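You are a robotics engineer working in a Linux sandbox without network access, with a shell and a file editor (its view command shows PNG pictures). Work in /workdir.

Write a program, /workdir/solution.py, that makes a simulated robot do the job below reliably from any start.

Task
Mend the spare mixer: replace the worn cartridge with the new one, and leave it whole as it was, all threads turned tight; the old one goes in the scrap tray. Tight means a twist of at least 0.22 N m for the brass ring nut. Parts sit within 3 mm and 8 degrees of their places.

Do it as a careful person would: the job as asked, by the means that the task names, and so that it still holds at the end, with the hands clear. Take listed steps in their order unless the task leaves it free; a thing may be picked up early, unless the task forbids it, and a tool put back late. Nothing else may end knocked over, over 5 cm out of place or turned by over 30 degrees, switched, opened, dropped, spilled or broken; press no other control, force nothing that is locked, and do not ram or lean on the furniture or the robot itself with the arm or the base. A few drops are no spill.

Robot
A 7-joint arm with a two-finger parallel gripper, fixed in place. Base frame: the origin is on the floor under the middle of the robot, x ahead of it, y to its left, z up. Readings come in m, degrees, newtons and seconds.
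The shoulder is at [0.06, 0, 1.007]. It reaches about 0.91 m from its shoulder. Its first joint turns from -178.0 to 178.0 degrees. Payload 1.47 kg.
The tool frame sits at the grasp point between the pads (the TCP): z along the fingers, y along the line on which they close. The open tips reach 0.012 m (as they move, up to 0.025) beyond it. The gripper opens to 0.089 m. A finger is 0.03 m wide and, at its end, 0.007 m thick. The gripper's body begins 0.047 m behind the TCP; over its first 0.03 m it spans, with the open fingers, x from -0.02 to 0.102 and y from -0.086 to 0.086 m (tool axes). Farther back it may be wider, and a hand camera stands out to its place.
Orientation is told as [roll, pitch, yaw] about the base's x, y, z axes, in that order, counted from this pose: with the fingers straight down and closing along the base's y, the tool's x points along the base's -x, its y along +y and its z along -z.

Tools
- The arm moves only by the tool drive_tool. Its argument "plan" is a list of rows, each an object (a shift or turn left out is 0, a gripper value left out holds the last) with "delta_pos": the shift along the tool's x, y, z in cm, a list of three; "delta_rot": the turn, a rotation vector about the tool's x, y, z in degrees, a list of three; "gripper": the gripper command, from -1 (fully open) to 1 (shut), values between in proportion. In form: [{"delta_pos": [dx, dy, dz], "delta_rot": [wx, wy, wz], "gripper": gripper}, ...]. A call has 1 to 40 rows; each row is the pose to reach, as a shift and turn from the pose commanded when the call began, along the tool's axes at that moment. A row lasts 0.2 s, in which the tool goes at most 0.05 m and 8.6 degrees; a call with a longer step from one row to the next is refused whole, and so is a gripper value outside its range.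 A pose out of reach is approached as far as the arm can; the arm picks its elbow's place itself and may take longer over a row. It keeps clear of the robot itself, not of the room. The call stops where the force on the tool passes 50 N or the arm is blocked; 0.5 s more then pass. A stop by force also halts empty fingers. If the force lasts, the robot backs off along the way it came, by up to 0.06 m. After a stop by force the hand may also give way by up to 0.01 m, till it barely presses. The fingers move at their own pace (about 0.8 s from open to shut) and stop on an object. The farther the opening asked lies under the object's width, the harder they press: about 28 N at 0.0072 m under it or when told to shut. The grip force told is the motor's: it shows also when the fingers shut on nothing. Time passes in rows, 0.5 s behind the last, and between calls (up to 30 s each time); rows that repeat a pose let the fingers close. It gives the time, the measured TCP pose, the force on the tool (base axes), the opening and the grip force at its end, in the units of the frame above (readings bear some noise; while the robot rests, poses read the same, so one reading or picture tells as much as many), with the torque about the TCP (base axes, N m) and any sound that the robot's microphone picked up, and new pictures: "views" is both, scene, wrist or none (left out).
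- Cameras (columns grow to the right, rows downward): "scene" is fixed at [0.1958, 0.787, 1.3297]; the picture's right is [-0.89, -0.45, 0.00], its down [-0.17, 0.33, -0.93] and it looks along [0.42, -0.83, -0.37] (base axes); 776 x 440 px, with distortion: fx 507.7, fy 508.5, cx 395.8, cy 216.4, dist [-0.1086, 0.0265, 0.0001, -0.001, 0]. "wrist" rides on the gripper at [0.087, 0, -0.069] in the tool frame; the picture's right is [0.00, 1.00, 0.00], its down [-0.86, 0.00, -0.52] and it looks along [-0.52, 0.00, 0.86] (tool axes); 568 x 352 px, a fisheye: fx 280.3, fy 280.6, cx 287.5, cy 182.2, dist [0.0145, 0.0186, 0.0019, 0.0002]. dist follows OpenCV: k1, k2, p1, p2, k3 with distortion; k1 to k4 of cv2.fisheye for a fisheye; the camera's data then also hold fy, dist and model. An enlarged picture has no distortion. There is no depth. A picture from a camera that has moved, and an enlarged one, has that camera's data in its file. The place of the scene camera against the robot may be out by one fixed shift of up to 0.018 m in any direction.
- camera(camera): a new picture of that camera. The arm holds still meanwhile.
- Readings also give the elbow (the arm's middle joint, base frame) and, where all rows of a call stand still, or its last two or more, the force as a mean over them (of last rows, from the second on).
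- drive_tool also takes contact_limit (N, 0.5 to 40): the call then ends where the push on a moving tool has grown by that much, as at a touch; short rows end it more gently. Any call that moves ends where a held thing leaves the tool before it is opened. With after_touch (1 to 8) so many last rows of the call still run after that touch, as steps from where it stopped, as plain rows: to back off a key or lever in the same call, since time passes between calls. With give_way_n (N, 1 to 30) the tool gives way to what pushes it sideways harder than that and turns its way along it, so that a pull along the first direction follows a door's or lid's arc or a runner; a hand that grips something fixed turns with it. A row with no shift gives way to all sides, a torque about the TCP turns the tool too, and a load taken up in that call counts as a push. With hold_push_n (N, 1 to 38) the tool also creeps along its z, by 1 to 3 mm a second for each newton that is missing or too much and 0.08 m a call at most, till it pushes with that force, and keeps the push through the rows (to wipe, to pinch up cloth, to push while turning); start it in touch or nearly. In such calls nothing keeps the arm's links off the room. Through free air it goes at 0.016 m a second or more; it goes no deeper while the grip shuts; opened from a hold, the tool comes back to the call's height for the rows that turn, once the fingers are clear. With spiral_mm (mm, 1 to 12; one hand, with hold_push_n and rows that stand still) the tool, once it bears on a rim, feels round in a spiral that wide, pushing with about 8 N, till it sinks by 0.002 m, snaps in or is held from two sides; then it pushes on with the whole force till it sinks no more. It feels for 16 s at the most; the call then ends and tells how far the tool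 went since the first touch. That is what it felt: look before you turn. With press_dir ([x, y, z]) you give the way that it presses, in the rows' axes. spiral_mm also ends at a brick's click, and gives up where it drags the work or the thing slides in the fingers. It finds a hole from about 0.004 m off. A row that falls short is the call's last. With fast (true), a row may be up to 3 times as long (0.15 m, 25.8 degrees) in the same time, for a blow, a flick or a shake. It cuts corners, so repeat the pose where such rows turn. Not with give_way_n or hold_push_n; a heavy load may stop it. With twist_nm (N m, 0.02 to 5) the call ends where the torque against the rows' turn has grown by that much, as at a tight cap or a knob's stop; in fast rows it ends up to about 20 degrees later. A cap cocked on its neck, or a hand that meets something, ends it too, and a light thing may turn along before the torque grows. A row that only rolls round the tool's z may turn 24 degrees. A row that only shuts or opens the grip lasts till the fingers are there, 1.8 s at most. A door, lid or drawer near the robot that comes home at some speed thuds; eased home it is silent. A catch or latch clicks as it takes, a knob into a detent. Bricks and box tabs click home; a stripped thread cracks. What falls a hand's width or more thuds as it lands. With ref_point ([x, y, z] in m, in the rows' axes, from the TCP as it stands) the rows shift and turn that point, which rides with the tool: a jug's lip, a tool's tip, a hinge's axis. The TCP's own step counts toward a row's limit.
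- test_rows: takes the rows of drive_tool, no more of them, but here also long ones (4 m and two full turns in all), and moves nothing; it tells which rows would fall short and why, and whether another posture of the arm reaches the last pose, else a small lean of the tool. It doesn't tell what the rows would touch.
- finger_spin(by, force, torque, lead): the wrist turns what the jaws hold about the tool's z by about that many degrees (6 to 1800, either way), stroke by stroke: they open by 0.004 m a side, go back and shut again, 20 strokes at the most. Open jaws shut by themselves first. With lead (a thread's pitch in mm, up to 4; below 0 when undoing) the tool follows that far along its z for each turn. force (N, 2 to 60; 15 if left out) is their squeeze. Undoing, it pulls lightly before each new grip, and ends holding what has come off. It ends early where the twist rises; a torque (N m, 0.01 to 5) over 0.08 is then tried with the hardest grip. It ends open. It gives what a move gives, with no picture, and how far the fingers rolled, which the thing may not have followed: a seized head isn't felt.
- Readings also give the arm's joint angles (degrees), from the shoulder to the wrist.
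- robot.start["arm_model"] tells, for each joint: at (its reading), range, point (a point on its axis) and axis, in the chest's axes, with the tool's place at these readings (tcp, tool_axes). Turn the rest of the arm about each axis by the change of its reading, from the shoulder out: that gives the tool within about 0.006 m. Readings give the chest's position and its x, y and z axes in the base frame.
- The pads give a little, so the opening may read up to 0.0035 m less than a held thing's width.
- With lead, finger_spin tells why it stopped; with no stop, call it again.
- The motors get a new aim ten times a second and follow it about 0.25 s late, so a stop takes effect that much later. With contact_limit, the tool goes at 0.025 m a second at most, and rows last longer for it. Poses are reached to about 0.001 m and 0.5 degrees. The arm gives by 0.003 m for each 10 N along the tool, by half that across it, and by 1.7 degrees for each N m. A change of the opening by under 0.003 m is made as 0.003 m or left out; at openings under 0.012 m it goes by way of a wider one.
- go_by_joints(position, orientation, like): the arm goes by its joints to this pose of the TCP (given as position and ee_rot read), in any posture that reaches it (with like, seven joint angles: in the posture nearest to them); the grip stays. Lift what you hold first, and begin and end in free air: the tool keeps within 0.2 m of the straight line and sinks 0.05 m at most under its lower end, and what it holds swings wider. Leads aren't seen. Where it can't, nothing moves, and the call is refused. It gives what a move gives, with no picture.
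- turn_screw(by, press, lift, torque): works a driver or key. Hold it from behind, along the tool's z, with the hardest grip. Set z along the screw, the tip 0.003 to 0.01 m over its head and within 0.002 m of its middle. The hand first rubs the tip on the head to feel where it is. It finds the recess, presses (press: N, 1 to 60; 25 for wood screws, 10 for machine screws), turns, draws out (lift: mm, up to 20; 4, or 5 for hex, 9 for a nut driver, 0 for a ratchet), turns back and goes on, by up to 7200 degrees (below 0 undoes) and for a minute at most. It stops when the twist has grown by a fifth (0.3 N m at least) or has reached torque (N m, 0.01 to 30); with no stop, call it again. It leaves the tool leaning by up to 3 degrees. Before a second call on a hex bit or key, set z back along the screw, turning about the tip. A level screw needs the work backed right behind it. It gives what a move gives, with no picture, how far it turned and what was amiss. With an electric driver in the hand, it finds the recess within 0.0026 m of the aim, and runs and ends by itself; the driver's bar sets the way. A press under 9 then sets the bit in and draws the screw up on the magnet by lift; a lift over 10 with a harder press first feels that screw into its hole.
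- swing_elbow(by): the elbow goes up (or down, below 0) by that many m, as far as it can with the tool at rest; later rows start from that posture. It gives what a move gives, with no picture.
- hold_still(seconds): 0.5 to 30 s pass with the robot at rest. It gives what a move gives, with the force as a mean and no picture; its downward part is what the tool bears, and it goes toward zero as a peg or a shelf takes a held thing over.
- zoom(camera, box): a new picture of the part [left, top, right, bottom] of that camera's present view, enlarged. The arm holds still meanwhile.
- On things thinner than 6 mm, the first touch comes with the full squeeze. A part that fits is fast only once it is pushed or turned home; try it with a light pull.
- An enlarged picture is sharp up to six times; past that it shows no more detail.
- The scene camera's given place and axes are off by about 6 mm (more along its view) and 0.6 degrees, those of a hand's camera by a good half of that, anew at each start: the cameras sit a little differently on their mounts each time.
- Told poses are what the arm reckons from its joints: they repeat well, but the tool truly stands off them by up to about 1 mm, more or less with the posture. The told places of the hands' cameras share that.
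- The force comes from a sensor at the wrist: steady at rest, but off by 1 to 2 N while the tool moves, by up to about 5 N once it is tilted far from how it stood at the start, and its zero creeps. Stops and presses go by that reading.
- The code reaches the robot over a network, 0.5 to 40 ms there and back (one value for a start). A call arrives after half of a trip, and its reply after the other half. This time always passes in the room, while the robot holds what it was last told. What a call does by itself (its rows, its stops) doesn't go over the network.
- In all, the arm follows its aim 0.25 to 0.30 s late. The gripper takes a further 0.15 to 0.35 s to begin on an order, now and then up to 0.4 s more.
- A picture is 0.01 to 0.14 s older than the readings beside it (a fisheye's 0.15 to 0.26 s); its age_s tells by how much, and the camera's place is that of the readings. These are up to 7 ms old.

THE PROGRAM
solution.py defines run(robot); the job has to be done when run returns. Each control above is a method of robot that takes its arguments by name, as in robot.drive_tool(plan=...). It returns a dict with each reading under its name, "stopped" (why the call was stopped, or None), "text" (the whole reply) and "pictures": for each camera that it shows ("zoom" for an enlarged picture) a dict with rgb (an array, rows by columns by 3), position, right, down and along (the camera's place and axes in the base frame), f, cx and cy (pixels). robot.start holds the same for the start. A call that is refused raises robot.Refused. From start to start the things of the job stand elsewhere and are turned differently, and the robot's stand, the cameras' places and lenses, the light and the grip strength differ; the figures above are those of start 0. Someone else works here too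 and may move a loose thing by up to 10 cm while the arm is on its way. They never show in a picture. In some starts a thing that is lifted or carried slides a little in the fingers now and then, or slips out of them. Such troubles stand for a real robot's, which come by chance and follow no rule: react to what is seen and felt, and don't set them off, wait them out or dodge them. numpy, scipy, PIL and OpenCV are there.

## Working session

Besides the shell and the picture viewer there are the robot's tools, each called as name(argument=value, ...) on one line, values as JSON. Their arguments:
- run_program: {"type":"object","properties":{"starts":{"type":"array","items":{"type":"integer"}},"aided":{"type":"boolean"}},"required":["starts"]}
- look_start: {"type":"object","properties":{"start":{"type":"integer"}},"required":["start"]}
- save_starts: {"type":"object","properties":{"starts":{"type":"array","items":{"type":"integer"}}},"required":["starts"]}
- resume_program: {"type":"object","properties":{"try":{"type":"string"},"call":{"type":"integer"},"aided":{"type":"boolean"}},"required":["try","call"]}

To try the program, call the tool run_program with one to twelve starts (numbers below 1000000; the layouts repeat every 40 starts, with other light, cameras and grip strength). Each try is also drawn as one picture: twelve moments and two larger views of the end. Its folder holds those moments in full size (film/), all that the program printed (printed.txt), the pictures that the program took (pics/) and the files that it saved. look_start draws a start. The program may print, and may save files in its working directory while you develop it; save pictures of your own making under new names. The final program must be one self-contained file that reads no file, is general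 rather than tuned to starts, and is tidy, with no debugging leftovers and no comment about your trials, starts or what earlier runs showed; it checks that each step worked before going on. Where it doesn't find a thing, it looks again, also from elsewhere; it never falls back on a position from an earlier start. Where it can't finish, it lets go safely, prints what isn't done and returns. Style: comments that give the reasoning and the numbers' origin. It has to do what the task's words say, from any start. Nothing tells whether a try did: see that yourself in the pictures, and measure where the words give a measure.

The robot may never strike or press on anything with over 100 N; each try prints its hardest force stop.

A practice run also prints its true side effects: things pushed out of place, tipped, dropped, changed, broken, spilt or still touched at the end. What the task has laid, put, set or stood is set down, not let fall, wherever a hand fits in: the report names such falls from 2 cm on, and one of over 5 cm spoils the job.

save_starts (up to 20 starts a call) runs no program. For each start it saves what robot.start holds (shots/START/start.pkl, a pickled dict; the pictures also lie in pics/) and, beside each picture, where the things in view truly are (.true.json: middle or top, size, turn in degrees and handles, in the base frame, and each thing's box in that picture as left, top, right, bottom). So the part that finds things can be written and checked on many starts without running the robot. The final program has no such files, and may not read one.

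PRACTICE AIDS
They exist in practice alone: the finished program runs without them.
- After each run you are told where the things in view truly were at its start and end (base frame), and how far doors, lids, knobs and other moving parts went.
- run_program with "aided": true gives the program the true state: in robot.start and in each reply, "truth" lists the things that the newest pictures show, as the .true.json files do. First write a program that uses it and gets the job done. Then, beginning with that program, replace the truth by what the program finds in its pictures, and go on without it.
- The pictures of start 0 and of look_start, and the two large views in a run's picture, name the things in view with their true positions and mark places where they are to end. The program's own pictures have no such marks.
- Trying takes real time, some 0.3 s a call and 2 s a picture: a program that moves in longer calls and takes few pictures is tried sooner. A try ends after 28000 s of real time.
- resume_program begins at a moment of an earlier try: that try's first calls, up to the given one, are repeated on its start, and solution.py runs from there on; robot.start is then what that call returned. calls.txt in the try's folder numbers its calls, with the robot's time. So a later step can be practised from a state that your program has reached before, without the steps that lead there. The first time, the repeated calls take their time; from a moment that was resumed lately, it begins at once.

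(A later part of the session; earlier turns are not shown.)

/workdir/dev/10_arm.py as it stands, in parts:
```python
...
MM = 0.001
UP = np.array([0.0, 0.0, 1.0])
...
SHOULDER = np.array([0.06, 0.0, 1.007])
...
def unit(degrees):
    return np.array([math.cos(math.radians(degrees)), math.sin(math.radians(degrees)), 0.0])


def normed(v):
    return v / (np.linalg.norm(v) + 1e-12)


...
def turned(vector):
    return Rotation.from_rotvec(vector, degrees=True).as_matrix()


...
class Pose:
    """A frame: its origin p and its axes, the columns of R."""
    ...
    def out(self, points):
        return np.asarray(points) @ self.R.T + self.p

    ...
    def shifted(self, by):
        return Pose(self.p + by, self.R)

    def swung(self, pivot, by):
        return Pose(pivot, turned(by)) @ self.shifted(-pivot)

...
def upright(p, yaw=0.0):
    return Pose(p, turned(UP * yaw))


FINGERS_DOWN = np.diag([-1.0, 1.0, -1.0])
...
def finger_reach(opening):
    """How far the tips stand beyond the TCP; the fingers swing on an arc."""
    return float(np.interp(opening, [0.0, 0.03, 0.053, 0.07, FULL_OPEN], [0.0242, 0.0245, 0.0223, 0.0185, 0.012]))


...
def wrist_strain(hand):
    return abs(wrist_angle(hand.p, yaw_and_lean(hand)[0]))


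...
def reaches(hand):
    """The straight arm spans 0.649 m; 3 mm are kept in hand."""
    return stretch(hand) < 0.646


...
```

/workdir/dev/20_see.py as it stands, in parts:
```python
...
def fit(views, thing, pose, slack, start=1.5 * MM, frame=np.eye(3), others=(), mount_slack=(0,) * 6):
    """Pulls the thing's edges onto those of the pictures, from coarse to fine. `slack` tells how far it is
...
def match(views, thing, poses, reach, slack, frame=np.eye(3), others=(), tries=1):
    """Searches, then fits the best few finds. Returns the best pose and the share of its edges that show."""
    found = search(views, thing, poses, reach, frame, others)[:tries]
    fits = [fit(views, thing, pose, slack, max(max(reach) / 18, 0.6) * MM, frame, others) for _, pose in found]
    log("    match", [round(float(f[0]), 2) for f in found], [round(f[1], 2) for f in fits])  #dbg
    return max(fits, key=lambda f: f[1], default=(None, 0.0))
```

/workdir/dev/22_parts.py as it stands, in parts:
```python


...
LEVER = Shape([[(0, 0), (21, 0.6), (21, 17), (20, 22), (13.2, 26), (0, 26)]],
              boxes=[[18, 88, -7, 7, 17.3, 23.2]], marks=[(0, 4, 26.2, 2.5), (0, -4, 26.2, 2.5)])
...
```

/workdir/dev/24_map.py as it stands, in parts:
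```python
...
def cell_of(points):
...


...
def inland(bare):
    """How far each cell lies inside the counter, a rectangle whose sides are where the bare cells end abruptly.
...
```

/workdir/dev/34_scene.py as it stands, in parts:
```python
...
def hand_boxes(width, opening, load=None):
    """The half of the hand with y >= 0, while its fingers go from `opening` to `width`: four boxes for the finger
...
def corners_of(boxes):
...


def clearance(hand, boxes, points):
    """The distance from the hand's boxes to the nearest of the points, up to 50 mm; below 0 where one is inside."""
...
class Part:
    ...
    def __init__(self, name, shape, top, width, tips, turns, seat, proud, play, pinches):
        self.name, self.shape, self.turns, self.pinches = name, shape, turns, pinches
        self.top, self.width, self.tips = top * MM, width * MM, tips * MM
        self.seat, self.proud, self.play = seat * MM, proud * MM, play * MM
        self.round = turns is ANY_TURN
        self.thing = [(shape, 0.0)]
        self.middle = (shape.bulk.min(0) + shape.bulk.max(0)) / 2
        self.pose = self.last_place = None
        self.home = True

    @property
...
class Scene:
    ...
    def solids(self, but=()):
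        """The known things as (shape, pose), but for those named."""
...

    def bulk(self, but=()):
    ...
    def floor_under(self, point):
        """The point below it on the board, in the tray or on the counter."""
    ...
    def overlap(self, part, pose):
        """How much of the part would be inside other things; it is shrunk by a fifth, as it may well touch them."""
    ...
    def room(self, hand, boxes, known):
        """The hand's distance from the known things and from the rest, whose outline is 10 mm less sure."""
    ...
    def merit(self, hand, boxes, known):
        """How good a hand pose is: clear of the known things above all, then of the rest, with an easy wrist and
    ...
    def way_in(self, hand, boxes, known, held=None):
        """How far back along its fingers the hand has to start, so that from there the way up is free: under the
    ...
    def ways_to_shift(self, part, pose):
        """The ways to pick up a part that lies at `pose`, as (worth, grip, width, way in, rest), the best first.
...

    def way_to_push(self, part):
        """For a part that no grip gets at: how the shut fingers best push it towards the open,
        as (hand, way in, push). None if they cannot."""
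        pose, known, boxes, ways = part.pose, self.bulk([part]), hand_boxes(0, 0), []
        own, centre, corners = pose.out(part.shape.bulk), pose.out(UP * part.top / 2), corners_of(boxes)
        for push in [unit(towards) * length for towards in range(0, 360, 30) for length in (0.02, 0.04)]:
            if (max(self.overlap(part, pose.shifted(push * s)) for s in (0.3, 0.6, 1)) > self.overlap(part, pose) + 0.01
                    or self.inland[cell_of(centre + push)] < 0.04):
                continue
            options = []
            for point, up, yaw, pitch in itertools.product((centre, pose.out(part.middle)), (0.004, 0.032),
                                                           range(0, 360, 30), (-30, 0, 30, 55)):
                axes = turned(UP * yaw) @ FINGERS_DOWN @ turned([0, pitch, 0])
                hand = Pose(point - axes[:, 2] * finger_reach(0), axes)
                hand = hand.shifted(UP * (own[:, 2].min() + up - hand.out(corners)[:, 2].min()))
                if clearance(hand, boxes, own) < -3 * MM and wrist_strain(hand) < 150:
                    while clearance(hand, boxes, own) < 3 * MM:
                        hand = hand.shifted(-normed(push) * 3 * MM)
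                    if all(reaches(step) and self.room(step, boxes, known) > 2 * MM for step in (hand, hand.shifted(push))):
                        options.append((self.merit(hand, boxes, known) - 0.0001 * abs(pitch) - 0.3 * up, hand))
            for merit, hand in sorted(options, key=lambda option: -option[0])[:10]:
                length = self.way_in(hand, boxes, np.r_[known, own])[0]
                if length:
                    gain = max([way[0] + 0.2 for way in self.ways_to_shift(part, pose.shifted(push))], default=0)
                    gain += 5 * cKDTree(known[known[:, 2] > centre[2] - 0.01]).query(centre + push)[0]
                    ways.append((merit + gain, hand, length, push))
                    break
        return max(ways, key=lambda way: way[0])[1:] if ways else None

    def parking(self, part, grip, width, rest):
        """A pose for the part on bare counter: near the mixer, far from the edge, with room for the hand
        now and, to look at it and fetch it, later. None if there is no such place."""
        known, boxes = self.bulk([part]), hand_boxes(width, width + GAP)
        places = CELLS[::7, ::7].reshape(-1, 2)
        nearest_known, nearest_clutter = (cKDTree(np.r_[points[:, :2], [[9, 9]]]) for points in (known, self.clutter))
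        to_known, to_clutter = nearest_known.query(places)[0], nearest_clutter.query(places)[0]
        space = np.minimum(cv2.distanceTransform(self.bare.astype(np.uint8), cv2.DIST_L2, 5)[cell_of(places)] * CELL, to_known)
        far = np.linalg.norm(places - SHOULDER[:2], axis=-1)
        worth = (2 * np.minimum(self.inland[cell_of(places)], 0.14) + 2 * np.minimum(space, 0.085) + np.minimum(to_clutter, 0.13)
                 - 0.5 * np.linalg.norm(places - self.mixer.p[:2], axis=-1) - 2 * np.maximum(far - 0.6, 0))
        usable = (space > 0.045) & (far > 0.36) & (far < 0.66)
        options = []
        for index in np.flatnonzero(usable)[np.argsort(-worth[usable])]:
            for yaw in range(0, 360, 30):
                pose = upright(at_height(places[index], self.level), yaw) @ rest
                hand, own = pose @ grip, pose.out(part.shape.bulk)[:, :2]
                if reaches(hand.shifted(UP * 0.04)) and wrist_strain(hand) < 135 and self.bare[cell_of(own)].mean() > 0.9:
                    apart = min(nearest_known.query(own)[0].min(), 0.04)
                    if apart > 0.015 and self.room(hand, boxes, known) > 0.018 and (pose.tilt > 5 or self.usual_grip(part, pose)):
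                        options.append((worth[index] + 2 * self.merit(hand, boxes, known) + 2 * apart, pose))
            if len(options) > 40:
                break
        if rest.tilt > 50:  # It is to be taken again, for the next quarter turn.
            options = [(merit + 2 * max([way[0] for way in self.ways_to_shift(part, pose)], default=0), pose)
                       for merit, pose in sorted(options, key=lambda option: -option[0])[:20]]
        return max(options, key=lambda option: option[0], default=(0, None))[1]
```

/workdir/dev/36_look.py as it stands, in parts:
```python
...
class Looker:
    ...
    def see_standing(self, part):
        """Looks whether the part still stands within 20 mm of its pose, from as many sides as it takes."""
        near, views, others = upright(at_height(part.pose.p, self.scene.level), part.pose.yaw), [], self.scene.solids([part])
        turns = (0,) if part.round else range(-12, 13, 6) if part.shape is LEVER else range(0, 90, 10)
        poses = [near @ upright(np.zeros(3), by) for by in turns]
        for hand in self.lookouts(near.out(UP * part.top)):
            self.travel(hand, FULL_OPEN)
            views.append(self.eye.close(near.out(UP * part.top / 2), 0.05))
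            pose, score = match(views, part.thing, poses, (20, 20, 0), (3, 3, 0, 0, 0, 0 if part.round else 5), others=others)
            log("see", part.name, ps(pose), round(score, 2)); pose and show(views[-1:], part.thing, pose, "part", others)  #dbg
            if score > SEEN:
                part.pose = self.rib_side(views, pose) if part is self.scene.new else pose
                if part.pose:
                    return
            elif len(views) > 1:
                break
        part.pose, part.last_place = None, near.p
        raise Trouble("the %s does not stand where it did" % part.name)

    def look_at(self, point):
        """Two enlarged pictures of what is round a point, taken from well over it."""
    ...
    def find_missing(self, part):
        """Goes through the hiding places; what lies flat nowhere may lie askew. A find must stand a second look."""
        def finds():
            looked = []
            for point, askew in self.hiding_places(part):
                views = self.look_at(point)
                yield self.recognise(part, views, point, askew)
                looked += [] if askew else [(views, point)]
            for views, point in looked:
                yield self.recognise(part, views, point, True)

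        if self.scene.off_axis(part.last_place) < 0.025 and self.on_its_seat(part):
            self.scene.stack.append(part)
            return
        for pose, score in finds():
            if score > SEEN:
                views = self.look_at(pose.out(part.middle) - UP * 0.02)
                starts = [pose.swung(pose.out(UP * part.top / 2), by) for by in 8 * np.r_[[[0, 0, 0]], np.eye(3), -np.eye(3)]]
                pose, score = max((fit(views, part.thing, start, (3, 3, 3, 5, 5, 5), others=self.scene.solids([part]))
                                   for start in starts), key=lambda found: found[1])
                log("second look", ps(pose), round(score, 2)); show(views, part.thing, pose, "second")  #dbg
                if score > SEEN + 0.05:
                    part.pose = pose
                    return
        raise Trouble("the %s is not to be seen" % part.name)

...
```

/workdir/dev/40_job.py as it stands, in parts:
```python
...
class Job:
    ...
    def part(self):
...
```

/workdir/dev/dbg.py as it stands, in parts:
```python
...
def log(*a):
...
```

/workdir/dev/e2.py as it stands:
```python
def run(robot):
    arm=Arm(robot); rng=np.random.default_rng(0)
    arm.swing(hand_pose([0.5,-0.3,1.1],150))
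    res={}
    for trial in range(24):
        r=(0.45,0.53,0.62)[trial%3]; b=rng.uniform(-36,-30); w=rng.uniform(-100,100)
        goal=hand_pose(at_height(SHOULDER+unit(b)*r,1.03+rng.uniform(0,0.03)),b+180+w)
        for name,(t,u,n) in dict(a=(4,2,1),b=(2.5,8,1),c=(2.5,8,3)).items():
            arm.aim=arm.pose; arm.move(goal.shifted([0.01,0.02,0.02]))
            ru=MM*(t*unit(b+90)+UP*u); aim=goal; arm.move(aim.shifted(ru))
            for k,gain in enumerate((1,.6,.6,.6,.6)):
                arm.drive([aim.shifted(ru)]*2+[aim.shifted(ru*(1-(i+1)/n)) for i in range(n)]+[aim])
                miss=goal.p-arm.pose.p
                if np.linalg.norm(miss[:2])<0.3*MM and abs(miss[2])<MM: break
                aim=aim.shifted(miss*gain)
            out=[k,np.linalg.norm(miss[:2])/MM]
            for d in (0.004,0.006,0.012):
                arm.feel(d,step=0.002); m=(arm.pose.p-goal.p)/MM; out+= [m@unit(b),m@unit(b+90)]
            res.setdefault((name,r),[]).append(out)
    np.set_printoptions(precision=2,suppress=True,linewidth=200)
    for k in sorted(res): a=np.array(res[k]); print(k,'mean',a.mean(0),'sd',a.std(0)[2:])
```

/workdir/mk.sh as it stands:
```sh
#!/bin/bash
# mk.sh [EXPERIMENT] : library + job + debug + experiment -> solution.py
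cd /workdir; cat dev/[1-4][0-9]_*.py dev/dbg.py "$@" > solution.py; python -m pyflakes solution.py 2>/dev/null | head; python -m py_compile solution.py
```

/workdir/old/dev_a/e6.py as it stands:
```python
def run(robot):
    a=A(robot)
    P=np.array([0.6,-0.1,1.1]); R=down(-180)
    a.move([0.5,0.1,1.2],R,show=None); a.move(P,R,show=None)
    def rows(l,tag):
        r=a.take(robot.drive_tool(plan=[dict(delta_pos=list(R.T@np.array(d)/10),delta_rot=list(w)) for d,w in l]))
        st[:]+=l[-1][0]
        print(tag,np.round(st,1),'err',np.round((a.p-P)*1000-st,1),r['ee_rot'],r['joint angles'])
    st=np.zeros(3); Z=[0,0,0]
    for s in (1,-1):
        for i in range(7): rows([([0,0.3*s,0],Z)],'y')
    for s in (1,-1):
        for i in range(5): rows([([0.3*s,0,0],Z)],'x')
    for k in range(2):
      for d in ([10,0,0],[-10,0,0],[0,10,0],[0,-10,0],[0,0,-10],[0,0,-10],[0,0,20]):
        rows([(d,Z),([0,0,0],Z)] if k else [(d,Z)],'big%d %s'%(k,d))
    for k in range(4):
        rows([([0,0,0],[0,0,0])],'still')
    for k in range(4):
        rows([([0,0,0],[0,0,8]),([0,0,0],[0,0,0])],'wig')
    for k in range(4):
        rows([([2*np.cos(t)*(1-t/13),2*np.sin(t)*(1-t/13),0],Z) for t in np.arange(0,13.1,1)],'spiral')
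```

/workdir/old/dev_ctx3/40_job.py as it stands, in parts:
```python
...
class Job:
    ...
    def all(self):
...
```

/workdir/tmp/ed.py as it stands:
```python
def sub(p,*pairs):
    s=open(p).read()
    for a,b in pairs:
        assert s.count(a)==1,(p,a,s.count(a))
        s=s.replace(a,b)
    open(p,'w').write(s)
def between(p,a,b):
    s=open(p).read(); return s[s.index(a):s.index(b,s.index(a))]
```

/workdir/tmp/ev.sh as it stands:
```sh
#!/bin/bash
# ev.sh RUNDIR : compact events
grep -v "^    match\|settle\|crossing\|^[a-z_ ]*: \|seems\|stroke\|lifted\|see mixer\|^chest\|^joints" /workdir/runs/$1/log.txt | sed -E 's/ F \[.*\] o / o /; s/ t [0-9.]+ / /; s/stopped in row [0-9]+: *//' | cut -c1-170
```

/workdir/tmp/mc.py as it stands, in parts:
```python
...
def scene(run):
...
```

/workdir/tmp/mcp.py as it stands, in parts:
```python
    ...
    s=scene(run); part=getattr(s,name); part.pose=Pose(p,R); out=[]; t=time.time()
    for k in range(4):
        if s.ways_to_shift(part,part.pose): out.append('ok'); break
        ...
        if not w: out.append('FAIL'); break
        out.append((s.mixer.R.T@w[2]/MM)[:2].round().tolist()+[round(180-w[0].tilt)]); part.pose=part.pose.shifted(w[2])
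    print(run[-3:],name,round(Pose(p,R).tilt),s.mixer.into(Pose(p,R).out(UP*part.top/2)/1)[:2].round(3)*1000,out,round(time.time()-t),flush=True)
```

```bash
cd /workdir && grep -l "not set down" -r runs/0[34]*/ --include=*.txt | head; cat runs/049_start105/printed.txt | tail -5; tmp/ev.sh 049_start116 | sed -n '/GYM 1/,/GYM 3/p' | grep -v recognise | cut -c1-150 | head -32; grep -n "stopped" runs/049_start116/calls.txt | head -3; head -3 runs/049_start116/calls.txt
```

```text
GYM 1 lever ok 118
see lever [604.2, -170.2, 865.5] yaw 104.3 tilt 0.0 0.17
see lever [597.4, -177.6, 865.5] yaw 101.5 tilt 0.0 0.37
TROUBLE the fingers met something on their way round the lever
STEP putting on the new cartridge 654.8
GYM 2 lever ok 0
see lever [600.6, -177.6, 865.5] yaw 115.4 tilt 0.0 0.42
   grip lever [600.5, -177.4, 892.7] o 0.0421 27.7   J [-12, 23, -7, 99, 3, 58, 44]
FAKE DROP lever [ 605. -120.  221.]
TROUBLE dropped
STEP finding the lever 683.6
changed [[740.0, -194.0], [785.0, -236.0]]
second look [735.8, -191.5, 890.9] yaw -44.3 tilt 179.5 0.62
STEP standing up the lever 771.8
shift lever [-0.  1.  4.] 0.08 w 42 hand [732.8, -194.1, 899.7] yaw -140.1 tilt 165.0 in 0.03 to tilt 180 hand tilt 165
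   grip lever [732.3, -194.4, 899.5] o 0.0416 27.6   J [-13, 46, -12, 64, 23, 65, 110]
   set down lever, off by -0.7 [568.2, -132.7, 899.6] o 0.0416 27.7 J [-9, 12, -11, 115, 22, 50, 92]
STEP finding the lever 825.4
second look [570.9, -128.7, 890.8] yaw -30.2 tilt 179.5 0.67
STEP standing up the lever 860.5
shift lever [ 0.  1. -1.] 0.26 w 42 hand [569.7, -136.3, 903.0] yaw -100.3 tilt 150.0 in 0.03 to tilt 90 hand tilt 120
   TROUBLE the fingers met something on their way round the lever [569.0, -139.1, 908.1] o 0.052 0.0 J [-14, 21, -15, 102, 35, 72, 56]
STEP finding the lever 882.4
second look [628.6, -133.7, 890.6] yaw -79.3 tilt 178.7 0.32
changed [[635.0, -137.0], [689.0, -164.0], [851.0, -161.0]]
second look [628.8, -133.0, 890.2] yaw -27.5 tilt 176.4 0.62
STEP standing up the lever 986.7
shift lever [ 0.  1. -1.] 0.214 w 42 hand [627.8, -140.7, 902.5] yaw -101.2 tilt 149.9 in 0.03 to tilt 90 hand tilt 123
   grip lever [628.5, -140.4, 902.3] o 0.0416 27.4   J [-17, 33, -10, 85, 35, 76, 62]
   set down lever, off by -1.0 [558.6, -207.0, 893.3] o 0.0416 26.9 J [-40, 19, -2, 119, 71, 63, -127]
STEP finding the lever 1023.8
second look [561.9, -192.7, 888.6] yaw 132.4 tilt 100.5 0.57
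1 3.0 s go_by_joints
2 4.1 s hold_still
3 4.1 s camera
```

```bash
cd /workdir && grep -n "see lever\|shift lever\|second look\|match" runs/049_start116/log.txt | sed -n '/to tilt 0 /,+12p' | head -16 | cut -c1-170; ls runs/049_start116/fit_*part* runs/049_start116/fit_*second0* | sed 's/.*fit_//' | tr '\n' ' '
```

```text
122:shift lever [-0.  0. 16.] 0.444 w 42 hand [552.7, -74.9, 897.2] yaw -141.0 tilt 164.6 in 0.03 to tilt 0 hand tilt 171
129:    match [0.37] [0.17]
130:see lever [604.2, -170.2, 865.5] yaw 104.3 tilt 0.0 0.17
131:    match [0.38] [0.37]
132:see lever [597.4, -177.6, 865.5] yaw 101.5 tilt 0.0 0.37
136:    match [0.46] [0.42]
137:see lever [600.6, -177.6, 865.5] yaw 115.4 tilt 0.0 0.42
143:    match [0.17, 0.16, 0.14, 0.14, 0.14, 0.13, 0.13, 0.13] [0.1, 0.1, 0.06, 0.07, 0.06, 0.07, 0.09, 0.11]
144:    match [0.19, 0.18, 0.17, 0.16, 0.15, 0.14, 0.14, 0.13] [0.1, 0.09, 0.11, 0.06, 0.08, 0.1, 0.08, 0.12]
145:    match [0.12, 0.12, 0.11, 0.11, 0.1, 0.1, 0.09, 0.09] [0.08, 0.06, 0.08, 0.08, 0.07, 0.05, 0.06, 0.11]
146:    match [0.23, 0.22, 0.21, 0.2, 0.19, 0.19, 0.18, 0.16] [0.13, 0.08, 0.09, 0.09, 0.08, 0.09, 0.09, 0.07]
147:    match [0.2, 0.19, 0.18, 0.16, 0.16, 0.16, 0.15, 0.15] [0.08, 0.1, 0.09, 0.06, 0.08, 0.09, 0.11, 0.08]
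151:    match [0.49, 0.48, 0.47, 0.44, 0.39, 0.37, 0.33, 0.33] [0.25, 0.29, 0.28, 0.28, 0.29, 0.22, 0.27, 0.22]
241:shift lever [ 0. -0. 17.] 0.445 w 42 hand [626.7, -152.9, 894.9] yaw -120.0 tilt 165.0 in 0.03 to tilt 0 hand tilt 165
248:    match [0.72] [0.61]
249:see lever [544.9, -145.6, 865.5] yaw 0.7 tilt 0.0 0.61
021_part0.jpg 034_second0.jpg 038_second0.jpg 042_second0.jpg 043_part0.jpg 047_second0.jpg 058_second0.jpg 059_part0.jpg 060_part0.jpg 061_part0.jpg 074_second0.jpg 078_second0.jpg 082_second0.jpg 093_second0.jpg 097_second0.jpg 101_second0.jpg 102_part0.jpg 106_second0.jpg 107_part0.jpg 108_part0.jpg 121_second0.jpg 122_part0.jpg 126_second0.jpg 139_second0.jpg 143_second0.jpg 
```

```bash
cd /workdir && python tmp/grid.py tmp/g.jpg 3 450 runs/049_start116/fit_058_second0.jpg runs/049_start116/fit_059_part0.jpg runs/049_start116/fit_061_part0.jpg runs/049_start116/fit_078_second0.jpg runs/049_start116/fit_078_second1.jpg  runs/049_start116/fit_093_second0.jpg; grep -n -B1 -A9 "second look.*tilt 6\.\|second look.*tilt 7\." runs/049_start116/log.txt | cut -c1-220 | head -14
```

```text
111-recognise lever [ 578. -129.  865.] False [555.5, -69.8, 867.6] yaw -95.3 tilt 7.0 0.35
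112:second look [555.5, -69.9, 868.0] yaw -93.4 tilt 7.4 0.37
113-changed [[560.0, -74.0], [557.0, -14.0], [851.0, -161.0], [944.0, -371.0], [620.0, -77.0]]
114-    match [0.6, 0.55, 0.53, 0.53, 0.53, 0.51, 0.48, 0.47] [0.32, 0.42, 0.24, 0.47, 0.27, 0.42, 0.22, 0.41]
115-    match [0.53, 0.52, 0.48, 0.48, 0.47, 0.44, 0.42, 0.41] [0.44, 0.33, 0.42, 0.27, 0.27, 0.43, 0.33, 0.31]
116-    match [0.31, 0.31, 0.3, 0.29, 0.29, 0.28, 0.28, 0.25] [0.18, 0.13, 0.19, 0.16, 0.17, 0.12, 0.19, 0.14]
117-    match [0.42, 0.42, 0.4, 0.4, 0.38, 0.33, 0.33, 0.32] [0.21, 0.2, 0.2, 0.21, 0.22, 0.15, 0.15, 0.2]
118-    match [0.45, 0.4, 0.4, 0.4, 0.38, 0.38, 0.35, 0.34] [0.19, 0.17, 0.19, 0.19, 0.17, 0.17, 0.14, 0.14]
119-recognise lever [560. -74. 865.] False [555.3, -70.1, 867.6] yaw 15.5 tilt 6.8 0.47
120:second look [555.6, -70.2, 868.0] yaw 15.3 tilt 6.9 0.44
121-STEP standing up the lever 600.2
122-shift lever [-0.  0. 16.] 0.444 w 42 hand [552.7, -74.9, 897.2] yaw -141.0 tilt 164.6 in 0.03 to tilt 0 hand tilt 171
123-   grip lever t 610.8 [552.9, -74.1, 897.6] F [2.7, 0.1, 3.1] M [-0.15, 0.06, 0.04] o 0.0421 27.3   J [-4, 6, -9, 124, 22, 46, 113]
124-   lifted t 613.9 [552.6, -73.7, 909.7] F [0.5, 0.4, -0.5] M [-0.06, 0.08, 0.01] o 0.0421 27.9   J [-4, 5, -10, 123, 21, 48, 114]
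```

View /workdir/tmp/g.jpg

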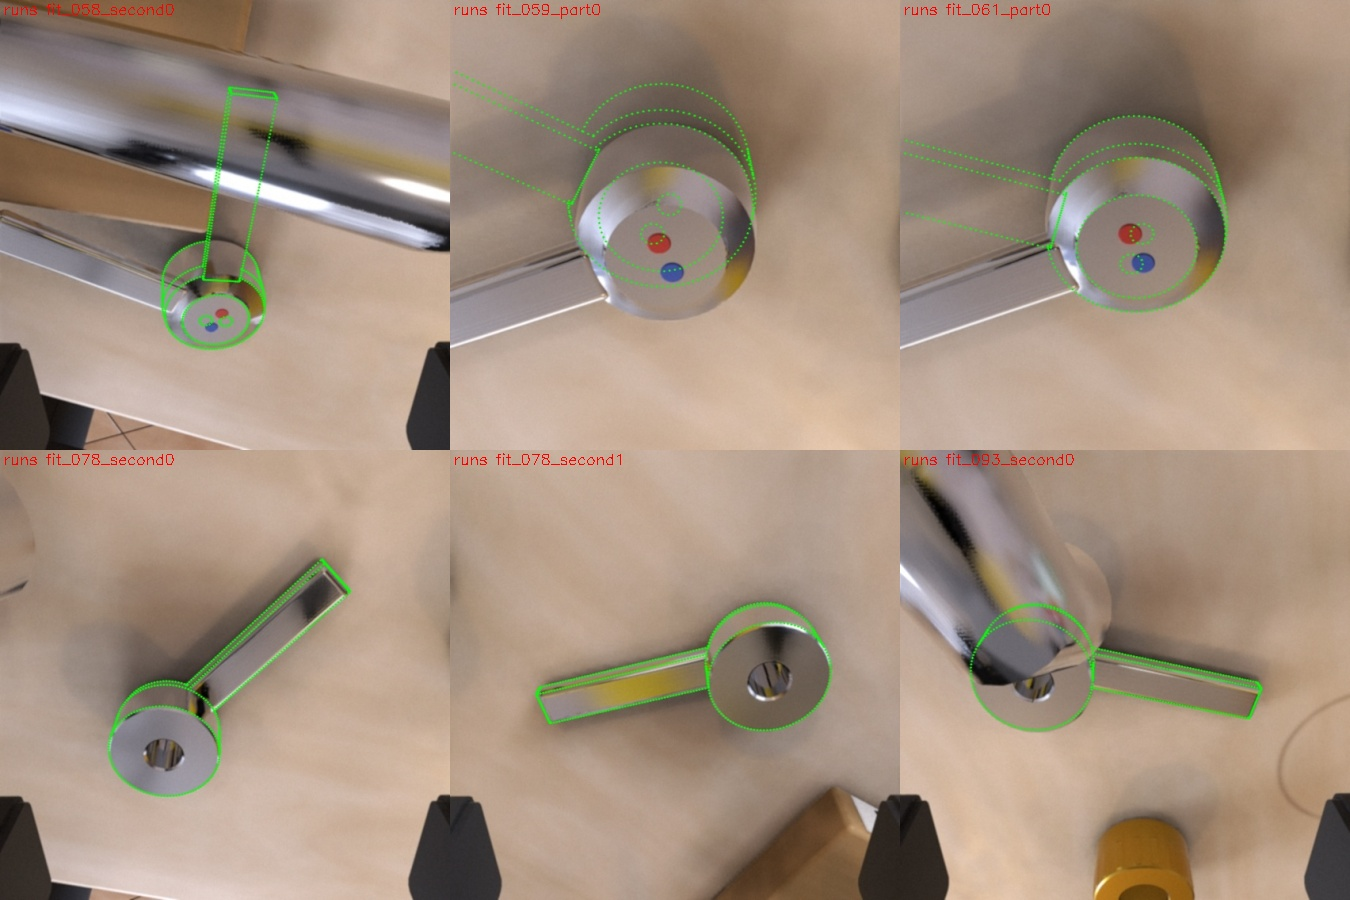

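```bash
cd /workdir && cat > tmp/e.py <<'E'
from ed import *
J,SC,L,SEE,P='dev/40_job.py','dev/34_scene.py','dev/36_look.py','dev/20_see.py','dev/22_parts.py'
sub(L,('turns = (0,) if part.round else range(-12, 13, 6) if part.shape is LEVER else range(0, 90, 10)','turns = (0,) if part.round else range(0, 360, 5) if part.shape is LEVER else range(0, 90, 10)'),
('(3, 3, 0, 0, 0, 0 if part.round else 5), others=others)','(3, 3, 0, 0, 0, 0 if part.round else 5), others=others, tries=4)'),
(between(L,'                views = self.look_at(pose.out(part.middle) - UP * 0.02)','                log("second look"'),
'''                views, others = self.look_at(pose.out(part.middle) - UP * 0.02), self.scene.solids([part])
                starts = [pose.swung(pose.out(UP * part.top / 2), by) for by in 8 * np.r_[[[0, 0, 0]], np.eye(3), -np.eye(3)]]
                pose, score = max((fit(views, part.thing, start, (3, 3, 3, 5, 5, 5), others=others) for start in starts),
                                  key=lambda found: found[1])
                if not part.round:  # Its round body fits at any turn about its axis.
                    spins = [pose @ upright(np.zeros(3), by) for by in range(0, 360, 4)]
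                    pose, score = match(views, part.thing, spins, (3, 3, 3), (3, 3, 3, 5, 5, 5), others=others, tries=6)
'''))
sub(SC,(between(SC,'    def way_to_push','    def parking'),'''    def way_to_push(self, part):
        """For a part that no grip gets at: how the shut fingers best push it towards the open, and not back to
        where it lay before. Returns (hand, way in, push), or None."""
        pose, known, boxes = part.pose, self.bulk([part]), hand_boxes(0, 0)
        own, centre, corners = pose.out(part.shape.bulk), pose.out(UP * part.top / 2), corners_of(boxes)
        part.corners.append(centre)
        in_the_way = cKDTree(np.r_[known[known[:, 2] > centre[2] - 0.01], self.clutter][:, :2])

        def openness(push):
            place = centre + push
            return (min(in_the_way.query(place[:2])[0], 0.1) + min(self.inland[cell_of(place)], 0.1)
                    + min(cKDTree(part.corners).query(place)[0], 0.03) - max(np.linalg.norm(place - SHOULDER) - 0.55, 0))

        pushes = [unit(towards) * length for towards in range(0, 360, 20) for length in (0.02, 0.04, 0.06)]
        for push in sorted(pushes, key=openness, reverse=True):
            if max(self.overlap(part, pose.shifted(push * s)) for s in (0.3, 0.6, 1)) > self.overlap(part, pose) + 0.01:
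                continue
            options = []
            for point, up, yaw, pitch in itertools.product((centre, pose.out(part.middle)), (0.004, 0.032),
                                                           range(0, 360, 30), (-30, 0, 30, 55)):
                axes = turned(UP * yaw) @ FINGERS_DOWN @ turned([0, pitch, 0])
                hand = Pose(point - axes[:, 2] * finger_reach(0), axes)
                hand = hand.shifted(UP * (own[:, 2].min() + up - hand.out(corners)[:, 2].min()))
                if clearance(hand, boxes, own) < -3 * MM and wrist_strain(hand) < 150:
                    while clearance(hand, boxes, own) < 3 * MM:
                        hand = hand.shifted(-normed(push) * 3 * MM)
                    path = [hand.shifted(push * s) for s in (0, 0.5, 1)]
                    if all(reaches(step) and self.room(step, boxes, known) > 2 * MM for step in path):
                        options.append((self.merit(hand, boxes, known) - 0.0001 * abs(pitch) - 0.3 * up, hand))
            for _, hand in sorted(options, key=lambda option: -option[0]):
                length = self.way_in(hand, boxes, np.r_[known, own])[0]
                if length:
                    return hand, length, push
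        return None

'''),
('''        self.pose = self.last_place = None
''','''        self.pose = self.last_place = None
        self.corners = []  # where no grip got at it
'''))
sub('tmp/mcp.py',("part.pose=part.pose.shifted(w[2])","part.pose=settle(s,part,w[2])"),("left=[]\n","""rng=np.random.default_rng(0)
def settle(s,part,push):
    for k in range(60):
        p=part.pose.swung(part.pose.out(UP*part.top/2),UP*rng.normal(0,12)).shifted(push*(.9+k*.01)+np.r_[rng.normal(0,.004,2),0])
        own=p.out(part.shape.bulk); p=p.shifted(UP*(s.floor_under(p.out(UP*part.top/2))[2]-own[:,2].min()))
        if s.overlap(part,p)<.005: return p
    return part.pose.shifted(push)
"""),("range(4)","range(7)"))
E
PYTHONPATH=tmp python tmp/e.py; ./mk.sh; cd tmp; (timeout 570 python mcp.py 0 > mc1.txt & timeout 570 python mcp.py 1 > mc2.txt; wait); cat mc1.txt mc2.txt | cut -c1-190
```

```text
116 lever 90 [54. 46.] [[18.0, -36.0, 0], [2.0, -20.0, 0], [55.0, -24.0, 55], 'ok'] 15
116 lever 90 [135. -33.] [[-14.0, -58.0, 55], 'ok'] 4
120 lever 90 [ -4. 202.] [[54.0, 26.0, 30], 'ok'] 1
103 lever 180 [133.  40.] [[10.0, -59.0, 30], 'ok'] 1
103 lever 90 [113.  77.] [[38.0, -14.0, 30], 'ok'] 1
105 lever 90 [87. 24.] [[20.0, 57.0, 55], [52.0, -30.0, 0], 'ok'] 2
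107 lever 180 [45. 58.] [[-0.0, -40.0, 0], [7.0, 19.0, 55], [7.0, 19.0, 55], [13.0, -38.0, 0], [14.0, 37.0, 55], [-13.0, 38.0, 55], 'ok'] 27
107 lever 90 [ 92. -81.] [[20.0, -4.0, 30], 'ok'] 1
110 lever 180 [137.  -2.] [[-2.0, 40.0, 30], [-6.0, -19.0, 30], [-2.0, 40.0, 30], [1.0, -20.0, 30], [-12.0, -16.0, 55], [-1.0, 20.0, 30], [-2.0, 40.0, 30]] 40
116 new 0 [131.  -2.] [[-9.0, 18.0, 55], 'FAIL'] 46
120 new 90 [72. 18.] [[23.0, -33.0, 30], [17.0, 36.0, 55], 'ok'] 14
103 new 90 [ 96. -15.] [[46.0, 38.0, 55], 'ok'] 11
107 new 90 [  0. -80.] [[39.0, 7.0, 30], 'FAIL'] 15
107 new 90 [ 93. -83.] [[20.0, -4.0, 55], [-52.0, -29.0, 30], 'ok'] 2
118 nut 90 [135.  36.] [[25.0, -31.0, 0], [19.0, -57.0, 55], 'ok'] 7
118 nut 90 [ 59. -86.] [[59.0, 9.0, 30], 'ok'] 1
119 nut 90 [128.  62.] [[33.0, -50.0, 0], 'ok'] 1
102 nut 90 [66. 44.] [[-12.0, -16.0, 30], [14.0, -14.0, 0], 'FAIL'] 54
107 nut 90 [ 5. 86.] [[-59.0, 11.0, 0], 'ok'] 1
110 nut 90 [ 97. -27.] [[-58.0, -14.0, 55], 'ok'] 11
110 dome 180 [137.  31.] [[2.0, -40.0, 55], 'ok'] 3
116 lever 90 [96.  4.] [[-20.0, 1.0, 30], [32.0, 24.0, 55], [-19.0, -6.0, 55], [22.0, 34.0, 30], [-55.0, 24.0, 0], [-55.0, 24.0, 0], 'ok'] 48
118 lever 0 [109.  49.] [[-1.0, -40.0, 0], [-40.0, -6.0, 30], [1.0, 40.0, 30], [13.0, -38.0, 0], [-13.0, -15.0, 0], [-17.0, 10.0, 30], [22.0, 56.0, 30]] 47
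101 lever 180 [48. 15.] [[35.0, -19.0, 55], [15.0, -37.0, 0], 'ok'] 5
103 lever 0 [11. 84.] [[40.0, -0.0, 30], 'ok'] 1
103 lever 90 [-144.  128.] [[56.0, 20.0, 30], 'ok'] 2
107 lever 0 [59.  1.] [[21.0, 56.0, 30], [-26.0, -30.0, 30], [-13.0, -15.0, 0], [14.0, 37.0, 30], [0.0, 20.0, 30], [20.0, -57.0, 0], [-13.0, -15.0, 0]] 38
107 lever 180 [ 75. -42.] [[39.0, -7.0, 30], 'ok'] 9
107 lever 180 [ 51. -29.] [[-20.0, -3.0, 55], [39.0, 7.0, 55], [-39.0, -7.0, 55], [-20.0, -3.0, 30], 'ok'] 40
116 new 90 [46. 23.] [[-5.0, -19.0, 0], [-2.0, 20.0, 30], [2.0, -20.0, 0], [2.0, -20.0, 0], [11.0, 17.0, 55], [5.0, 19.0, 30], [9.0, -18.0, 0]] 101
118 new 90 [98. -6.] [[-40.0, -6.0, 55], [15.0, 37.0, 30], [-26.0, -30.0, 0], [0.0, 20.0, 30], 'FAIL'] 64
101 new 90 [75. 29.] [[15.0, -37.0, 0], [34.0, 21.0, 55], [1.0, -20.0, 30], [1.0, -20.0, 30], 'ok'] 21
107 new 90 [86. -3.] [[-34.0, 20.0, 55], 'FAIL'] 33
107 new 90 [ 78. -32.] [[-35.0, -20.0, 55], 'ok'] 6
116 nut 180 [60. -3.] [[-9.0, 18.0, 30], 'FAIL'] 22
118 nut 90 [143. -18.] [[-22.0, -56.0, 55], 'ok'] 7
119 nut 180 [52. 11.] ['FAIL'] 11
120 nut 180 [62. 25.] [[10.0, -39.0, 30], [42.0, 43.0, 55], 'ok'] 8
103 nut 0 [53.  5.] [[3.0, -20.0, 30], [15.0, 13.0, 55], [-10.0, -17.0, 30], [56.0, 20.0, 55], [-7.0, 39.0, 55], 'ok'] 62
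```

```bash
cd /workdir && cat > tmp/e.py <<'E'
from ed import *
SC='dev/34_scene.py'
sub(SC,(between(SC,'    def way_to_push','    def parking'),'''    def pushing_hand(self, part, push):
        """The shut hand that can push the part that way, and its way in; or None."""
        pose, known, boxes, options = part.pose, self.bulk([part]), hand_boxes(0, 0), []
        own, corners = pose.out(part.shape.bulk), corners_of(boxes)
        for point, up, yaw, pitch in itertools.product(pose.out([UP * part.top / 2, part.middle]), (0.004, 0.032),
                                                       range(0, 360, 30), (-30, 0, 30, 55)):
            axes = turned(UP * yaw) @ FINGERS_DOWN @ turned([0, pitch, 0])
            hand = Pose(point - axes[:, 2] * finger_reach(0), axes)
            hand = hand.shifted(UP * (own[:, 2].min() + up - hand.out(corners)[:, 2].min()))
            if clearance(hand, boxes, own) < -3 * MM and wrist_strain(hand) < 150:
                while clearance(hand, boxes, own) < 3 * MM:
                    hand = hand.shifted(-normed(push) * 3 * MM)
                if all(reaches(step) and self.room(step, boxes, known) > 2 * MM for step in (hand, hand.shifted(push / 2), hand.shifted(push))):
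                    options.append((self.merit(hand, boxes, known) - 0.0001 * abs(pitch) - 0.3 * up, hand))
        for _, hand in sorted(options, key=lambda option: -option[0]):
            length = self.way_in(hand, boxes, np.r_[known, own])[0]
            if length:
                return hand, length
        return None

    def way_to_push(self, part):
        """For a part that no grip gets at: the push that brings it to where one does, or else most into the open,
        and not back to where it lay before. Returns (hand, way in, push), or None."""
        pose, known, ways = part.pose, self.bulk([part]), []
        centre = pose.out(UP * part.top / 2)
        part.corners.append(centre)
        in_the_way = cKDTree(np.r_[known[known[:, 2] > centre[2] - 0.01], self.clutter][:, :2])
        for push in [unit(towards) * length for towards in range(0, 360, 20) for length in (0.02, 0.04, 0.06)]:
            place = centre + push
            if max(self.overlap(part, pose.shifted(push * s)) for s in (0.3, 0.6, 1)) < self.overlap(part, pose) + 0.01:
                found = self.pushing_hand(part, push)
                if found:
                    worth = (min(in_the_way.query(place[:2])[0], 0.1) + 2 * min(self.inland[cell_of(place)], 0.08)
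                             + 2 * min(cKDTree(part.corners).query(place)[0], 0.02)
                             + 0.01 * min(len(self.ways_to_shift(part, pose.shifted(push))), 8))
                    ways.append((worth, *found, push))
        return max(ways, key=lambda way: way[0])[1:] if ways else None

'''))
E
PYTHONPATH=tmp python tmp/e.py; ./mk.sh; cd tmp; (timeout 575 python mcp.py 0 > mc1.txt & timeout 575 python mcp.py 1 > mc2.txt; wait); cat mc1.txt mc2.txt | cut -c1-190
```

```text
116 lever 90 [54. 46.] [[-2.0, 20.0, 30], [48.0, 36.0, 0], 'ok'] 55
116 lever 90 [135. -33.] [[55.0, -24.0, 30], 'ok'] 25
120 lever 90 [ -4. 202.] [[60.0, 5.0, 30], 'ok'] 33
103 lever 180 [133.  40.] [[-7.0, 39.0, 55], 'ok'] 17
103 lever 90 [113.  77.] [[30.0, 52.0, 30], 'ok'] 34
105 lever 90 [87. 24.] [[-1.0, 60.0, 30], 'ok'] 36
107 lever 180 [45. 58.] [[20.0, -4.0, 0], [20.0, -4.0, 0], [0.0, 20.0, 30], [0.0, 20.0, 55], 'ok'] 106
107 lever 90 [ 92. -81.] [[59.0, 10.0, 0], 'ok'] 7
110 lever 180 [137.  -2.] [[17.0, 58.0, 30], [11.0, 38.0, 55], 'ok'] 33
116 new 0 [131.  -2.] [[16.0, 12.0, 55], [11.0, 17.0, 55], 'ok'] 78
120 new 90 [72. 18.] [[-12.0, 16.0, 55], [-58.0, 15.0, 30], 'ok'] 59
116 lever 90 [96.  4.] [[48.0, 36.0, 30], [44.0, -41.0, 0], 'ok'] 45
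118 lever 0 [109.  49.] [[1.0, 40.0, 30], 'ok'] 29
101 lever 180 [48. 15.] [[18.0, -9.0, 55], [27.0, -30.0, 0], [8.0, -19.0, 0], 'ok'] 57
103 lever 0 [11. 84.] [[40.0, -0.0, 30], 'ok'] 6
103 lever 90 [-144.  128.] [[31.0, 26.0, 30], 'ok'] 36
107 lever 0 [59.  1.] [[21.0, 56.0, 30], [7.0, 19.0, 30], [-38.0, 46.0, 0], 'ok'] 67
107 lever 180 [ 75. -42.] [[59.0, -11.0, 30], [-7.0, -19.0, 55], 'ok'] 45
107 lever 180 [ 51. -29.] [[21.0, 56.0, 55], [-20.0, -3.0, 0], [-13.0, -15.0, 0], 'FAIL'] 72
116 new 90 [46. 23.] [[9.0, -18.0, 0], [11.0, 17.0, 55], [9.0, -18.0, 0], [5.0, 19.0, 30], [15.0, -14.0, 0], [-2.0, 20.0, 55], [18.0, -8.0, 0]] 166
```

```bash
cd /workdir && ./mk.sh
```

```text
(no output)
```

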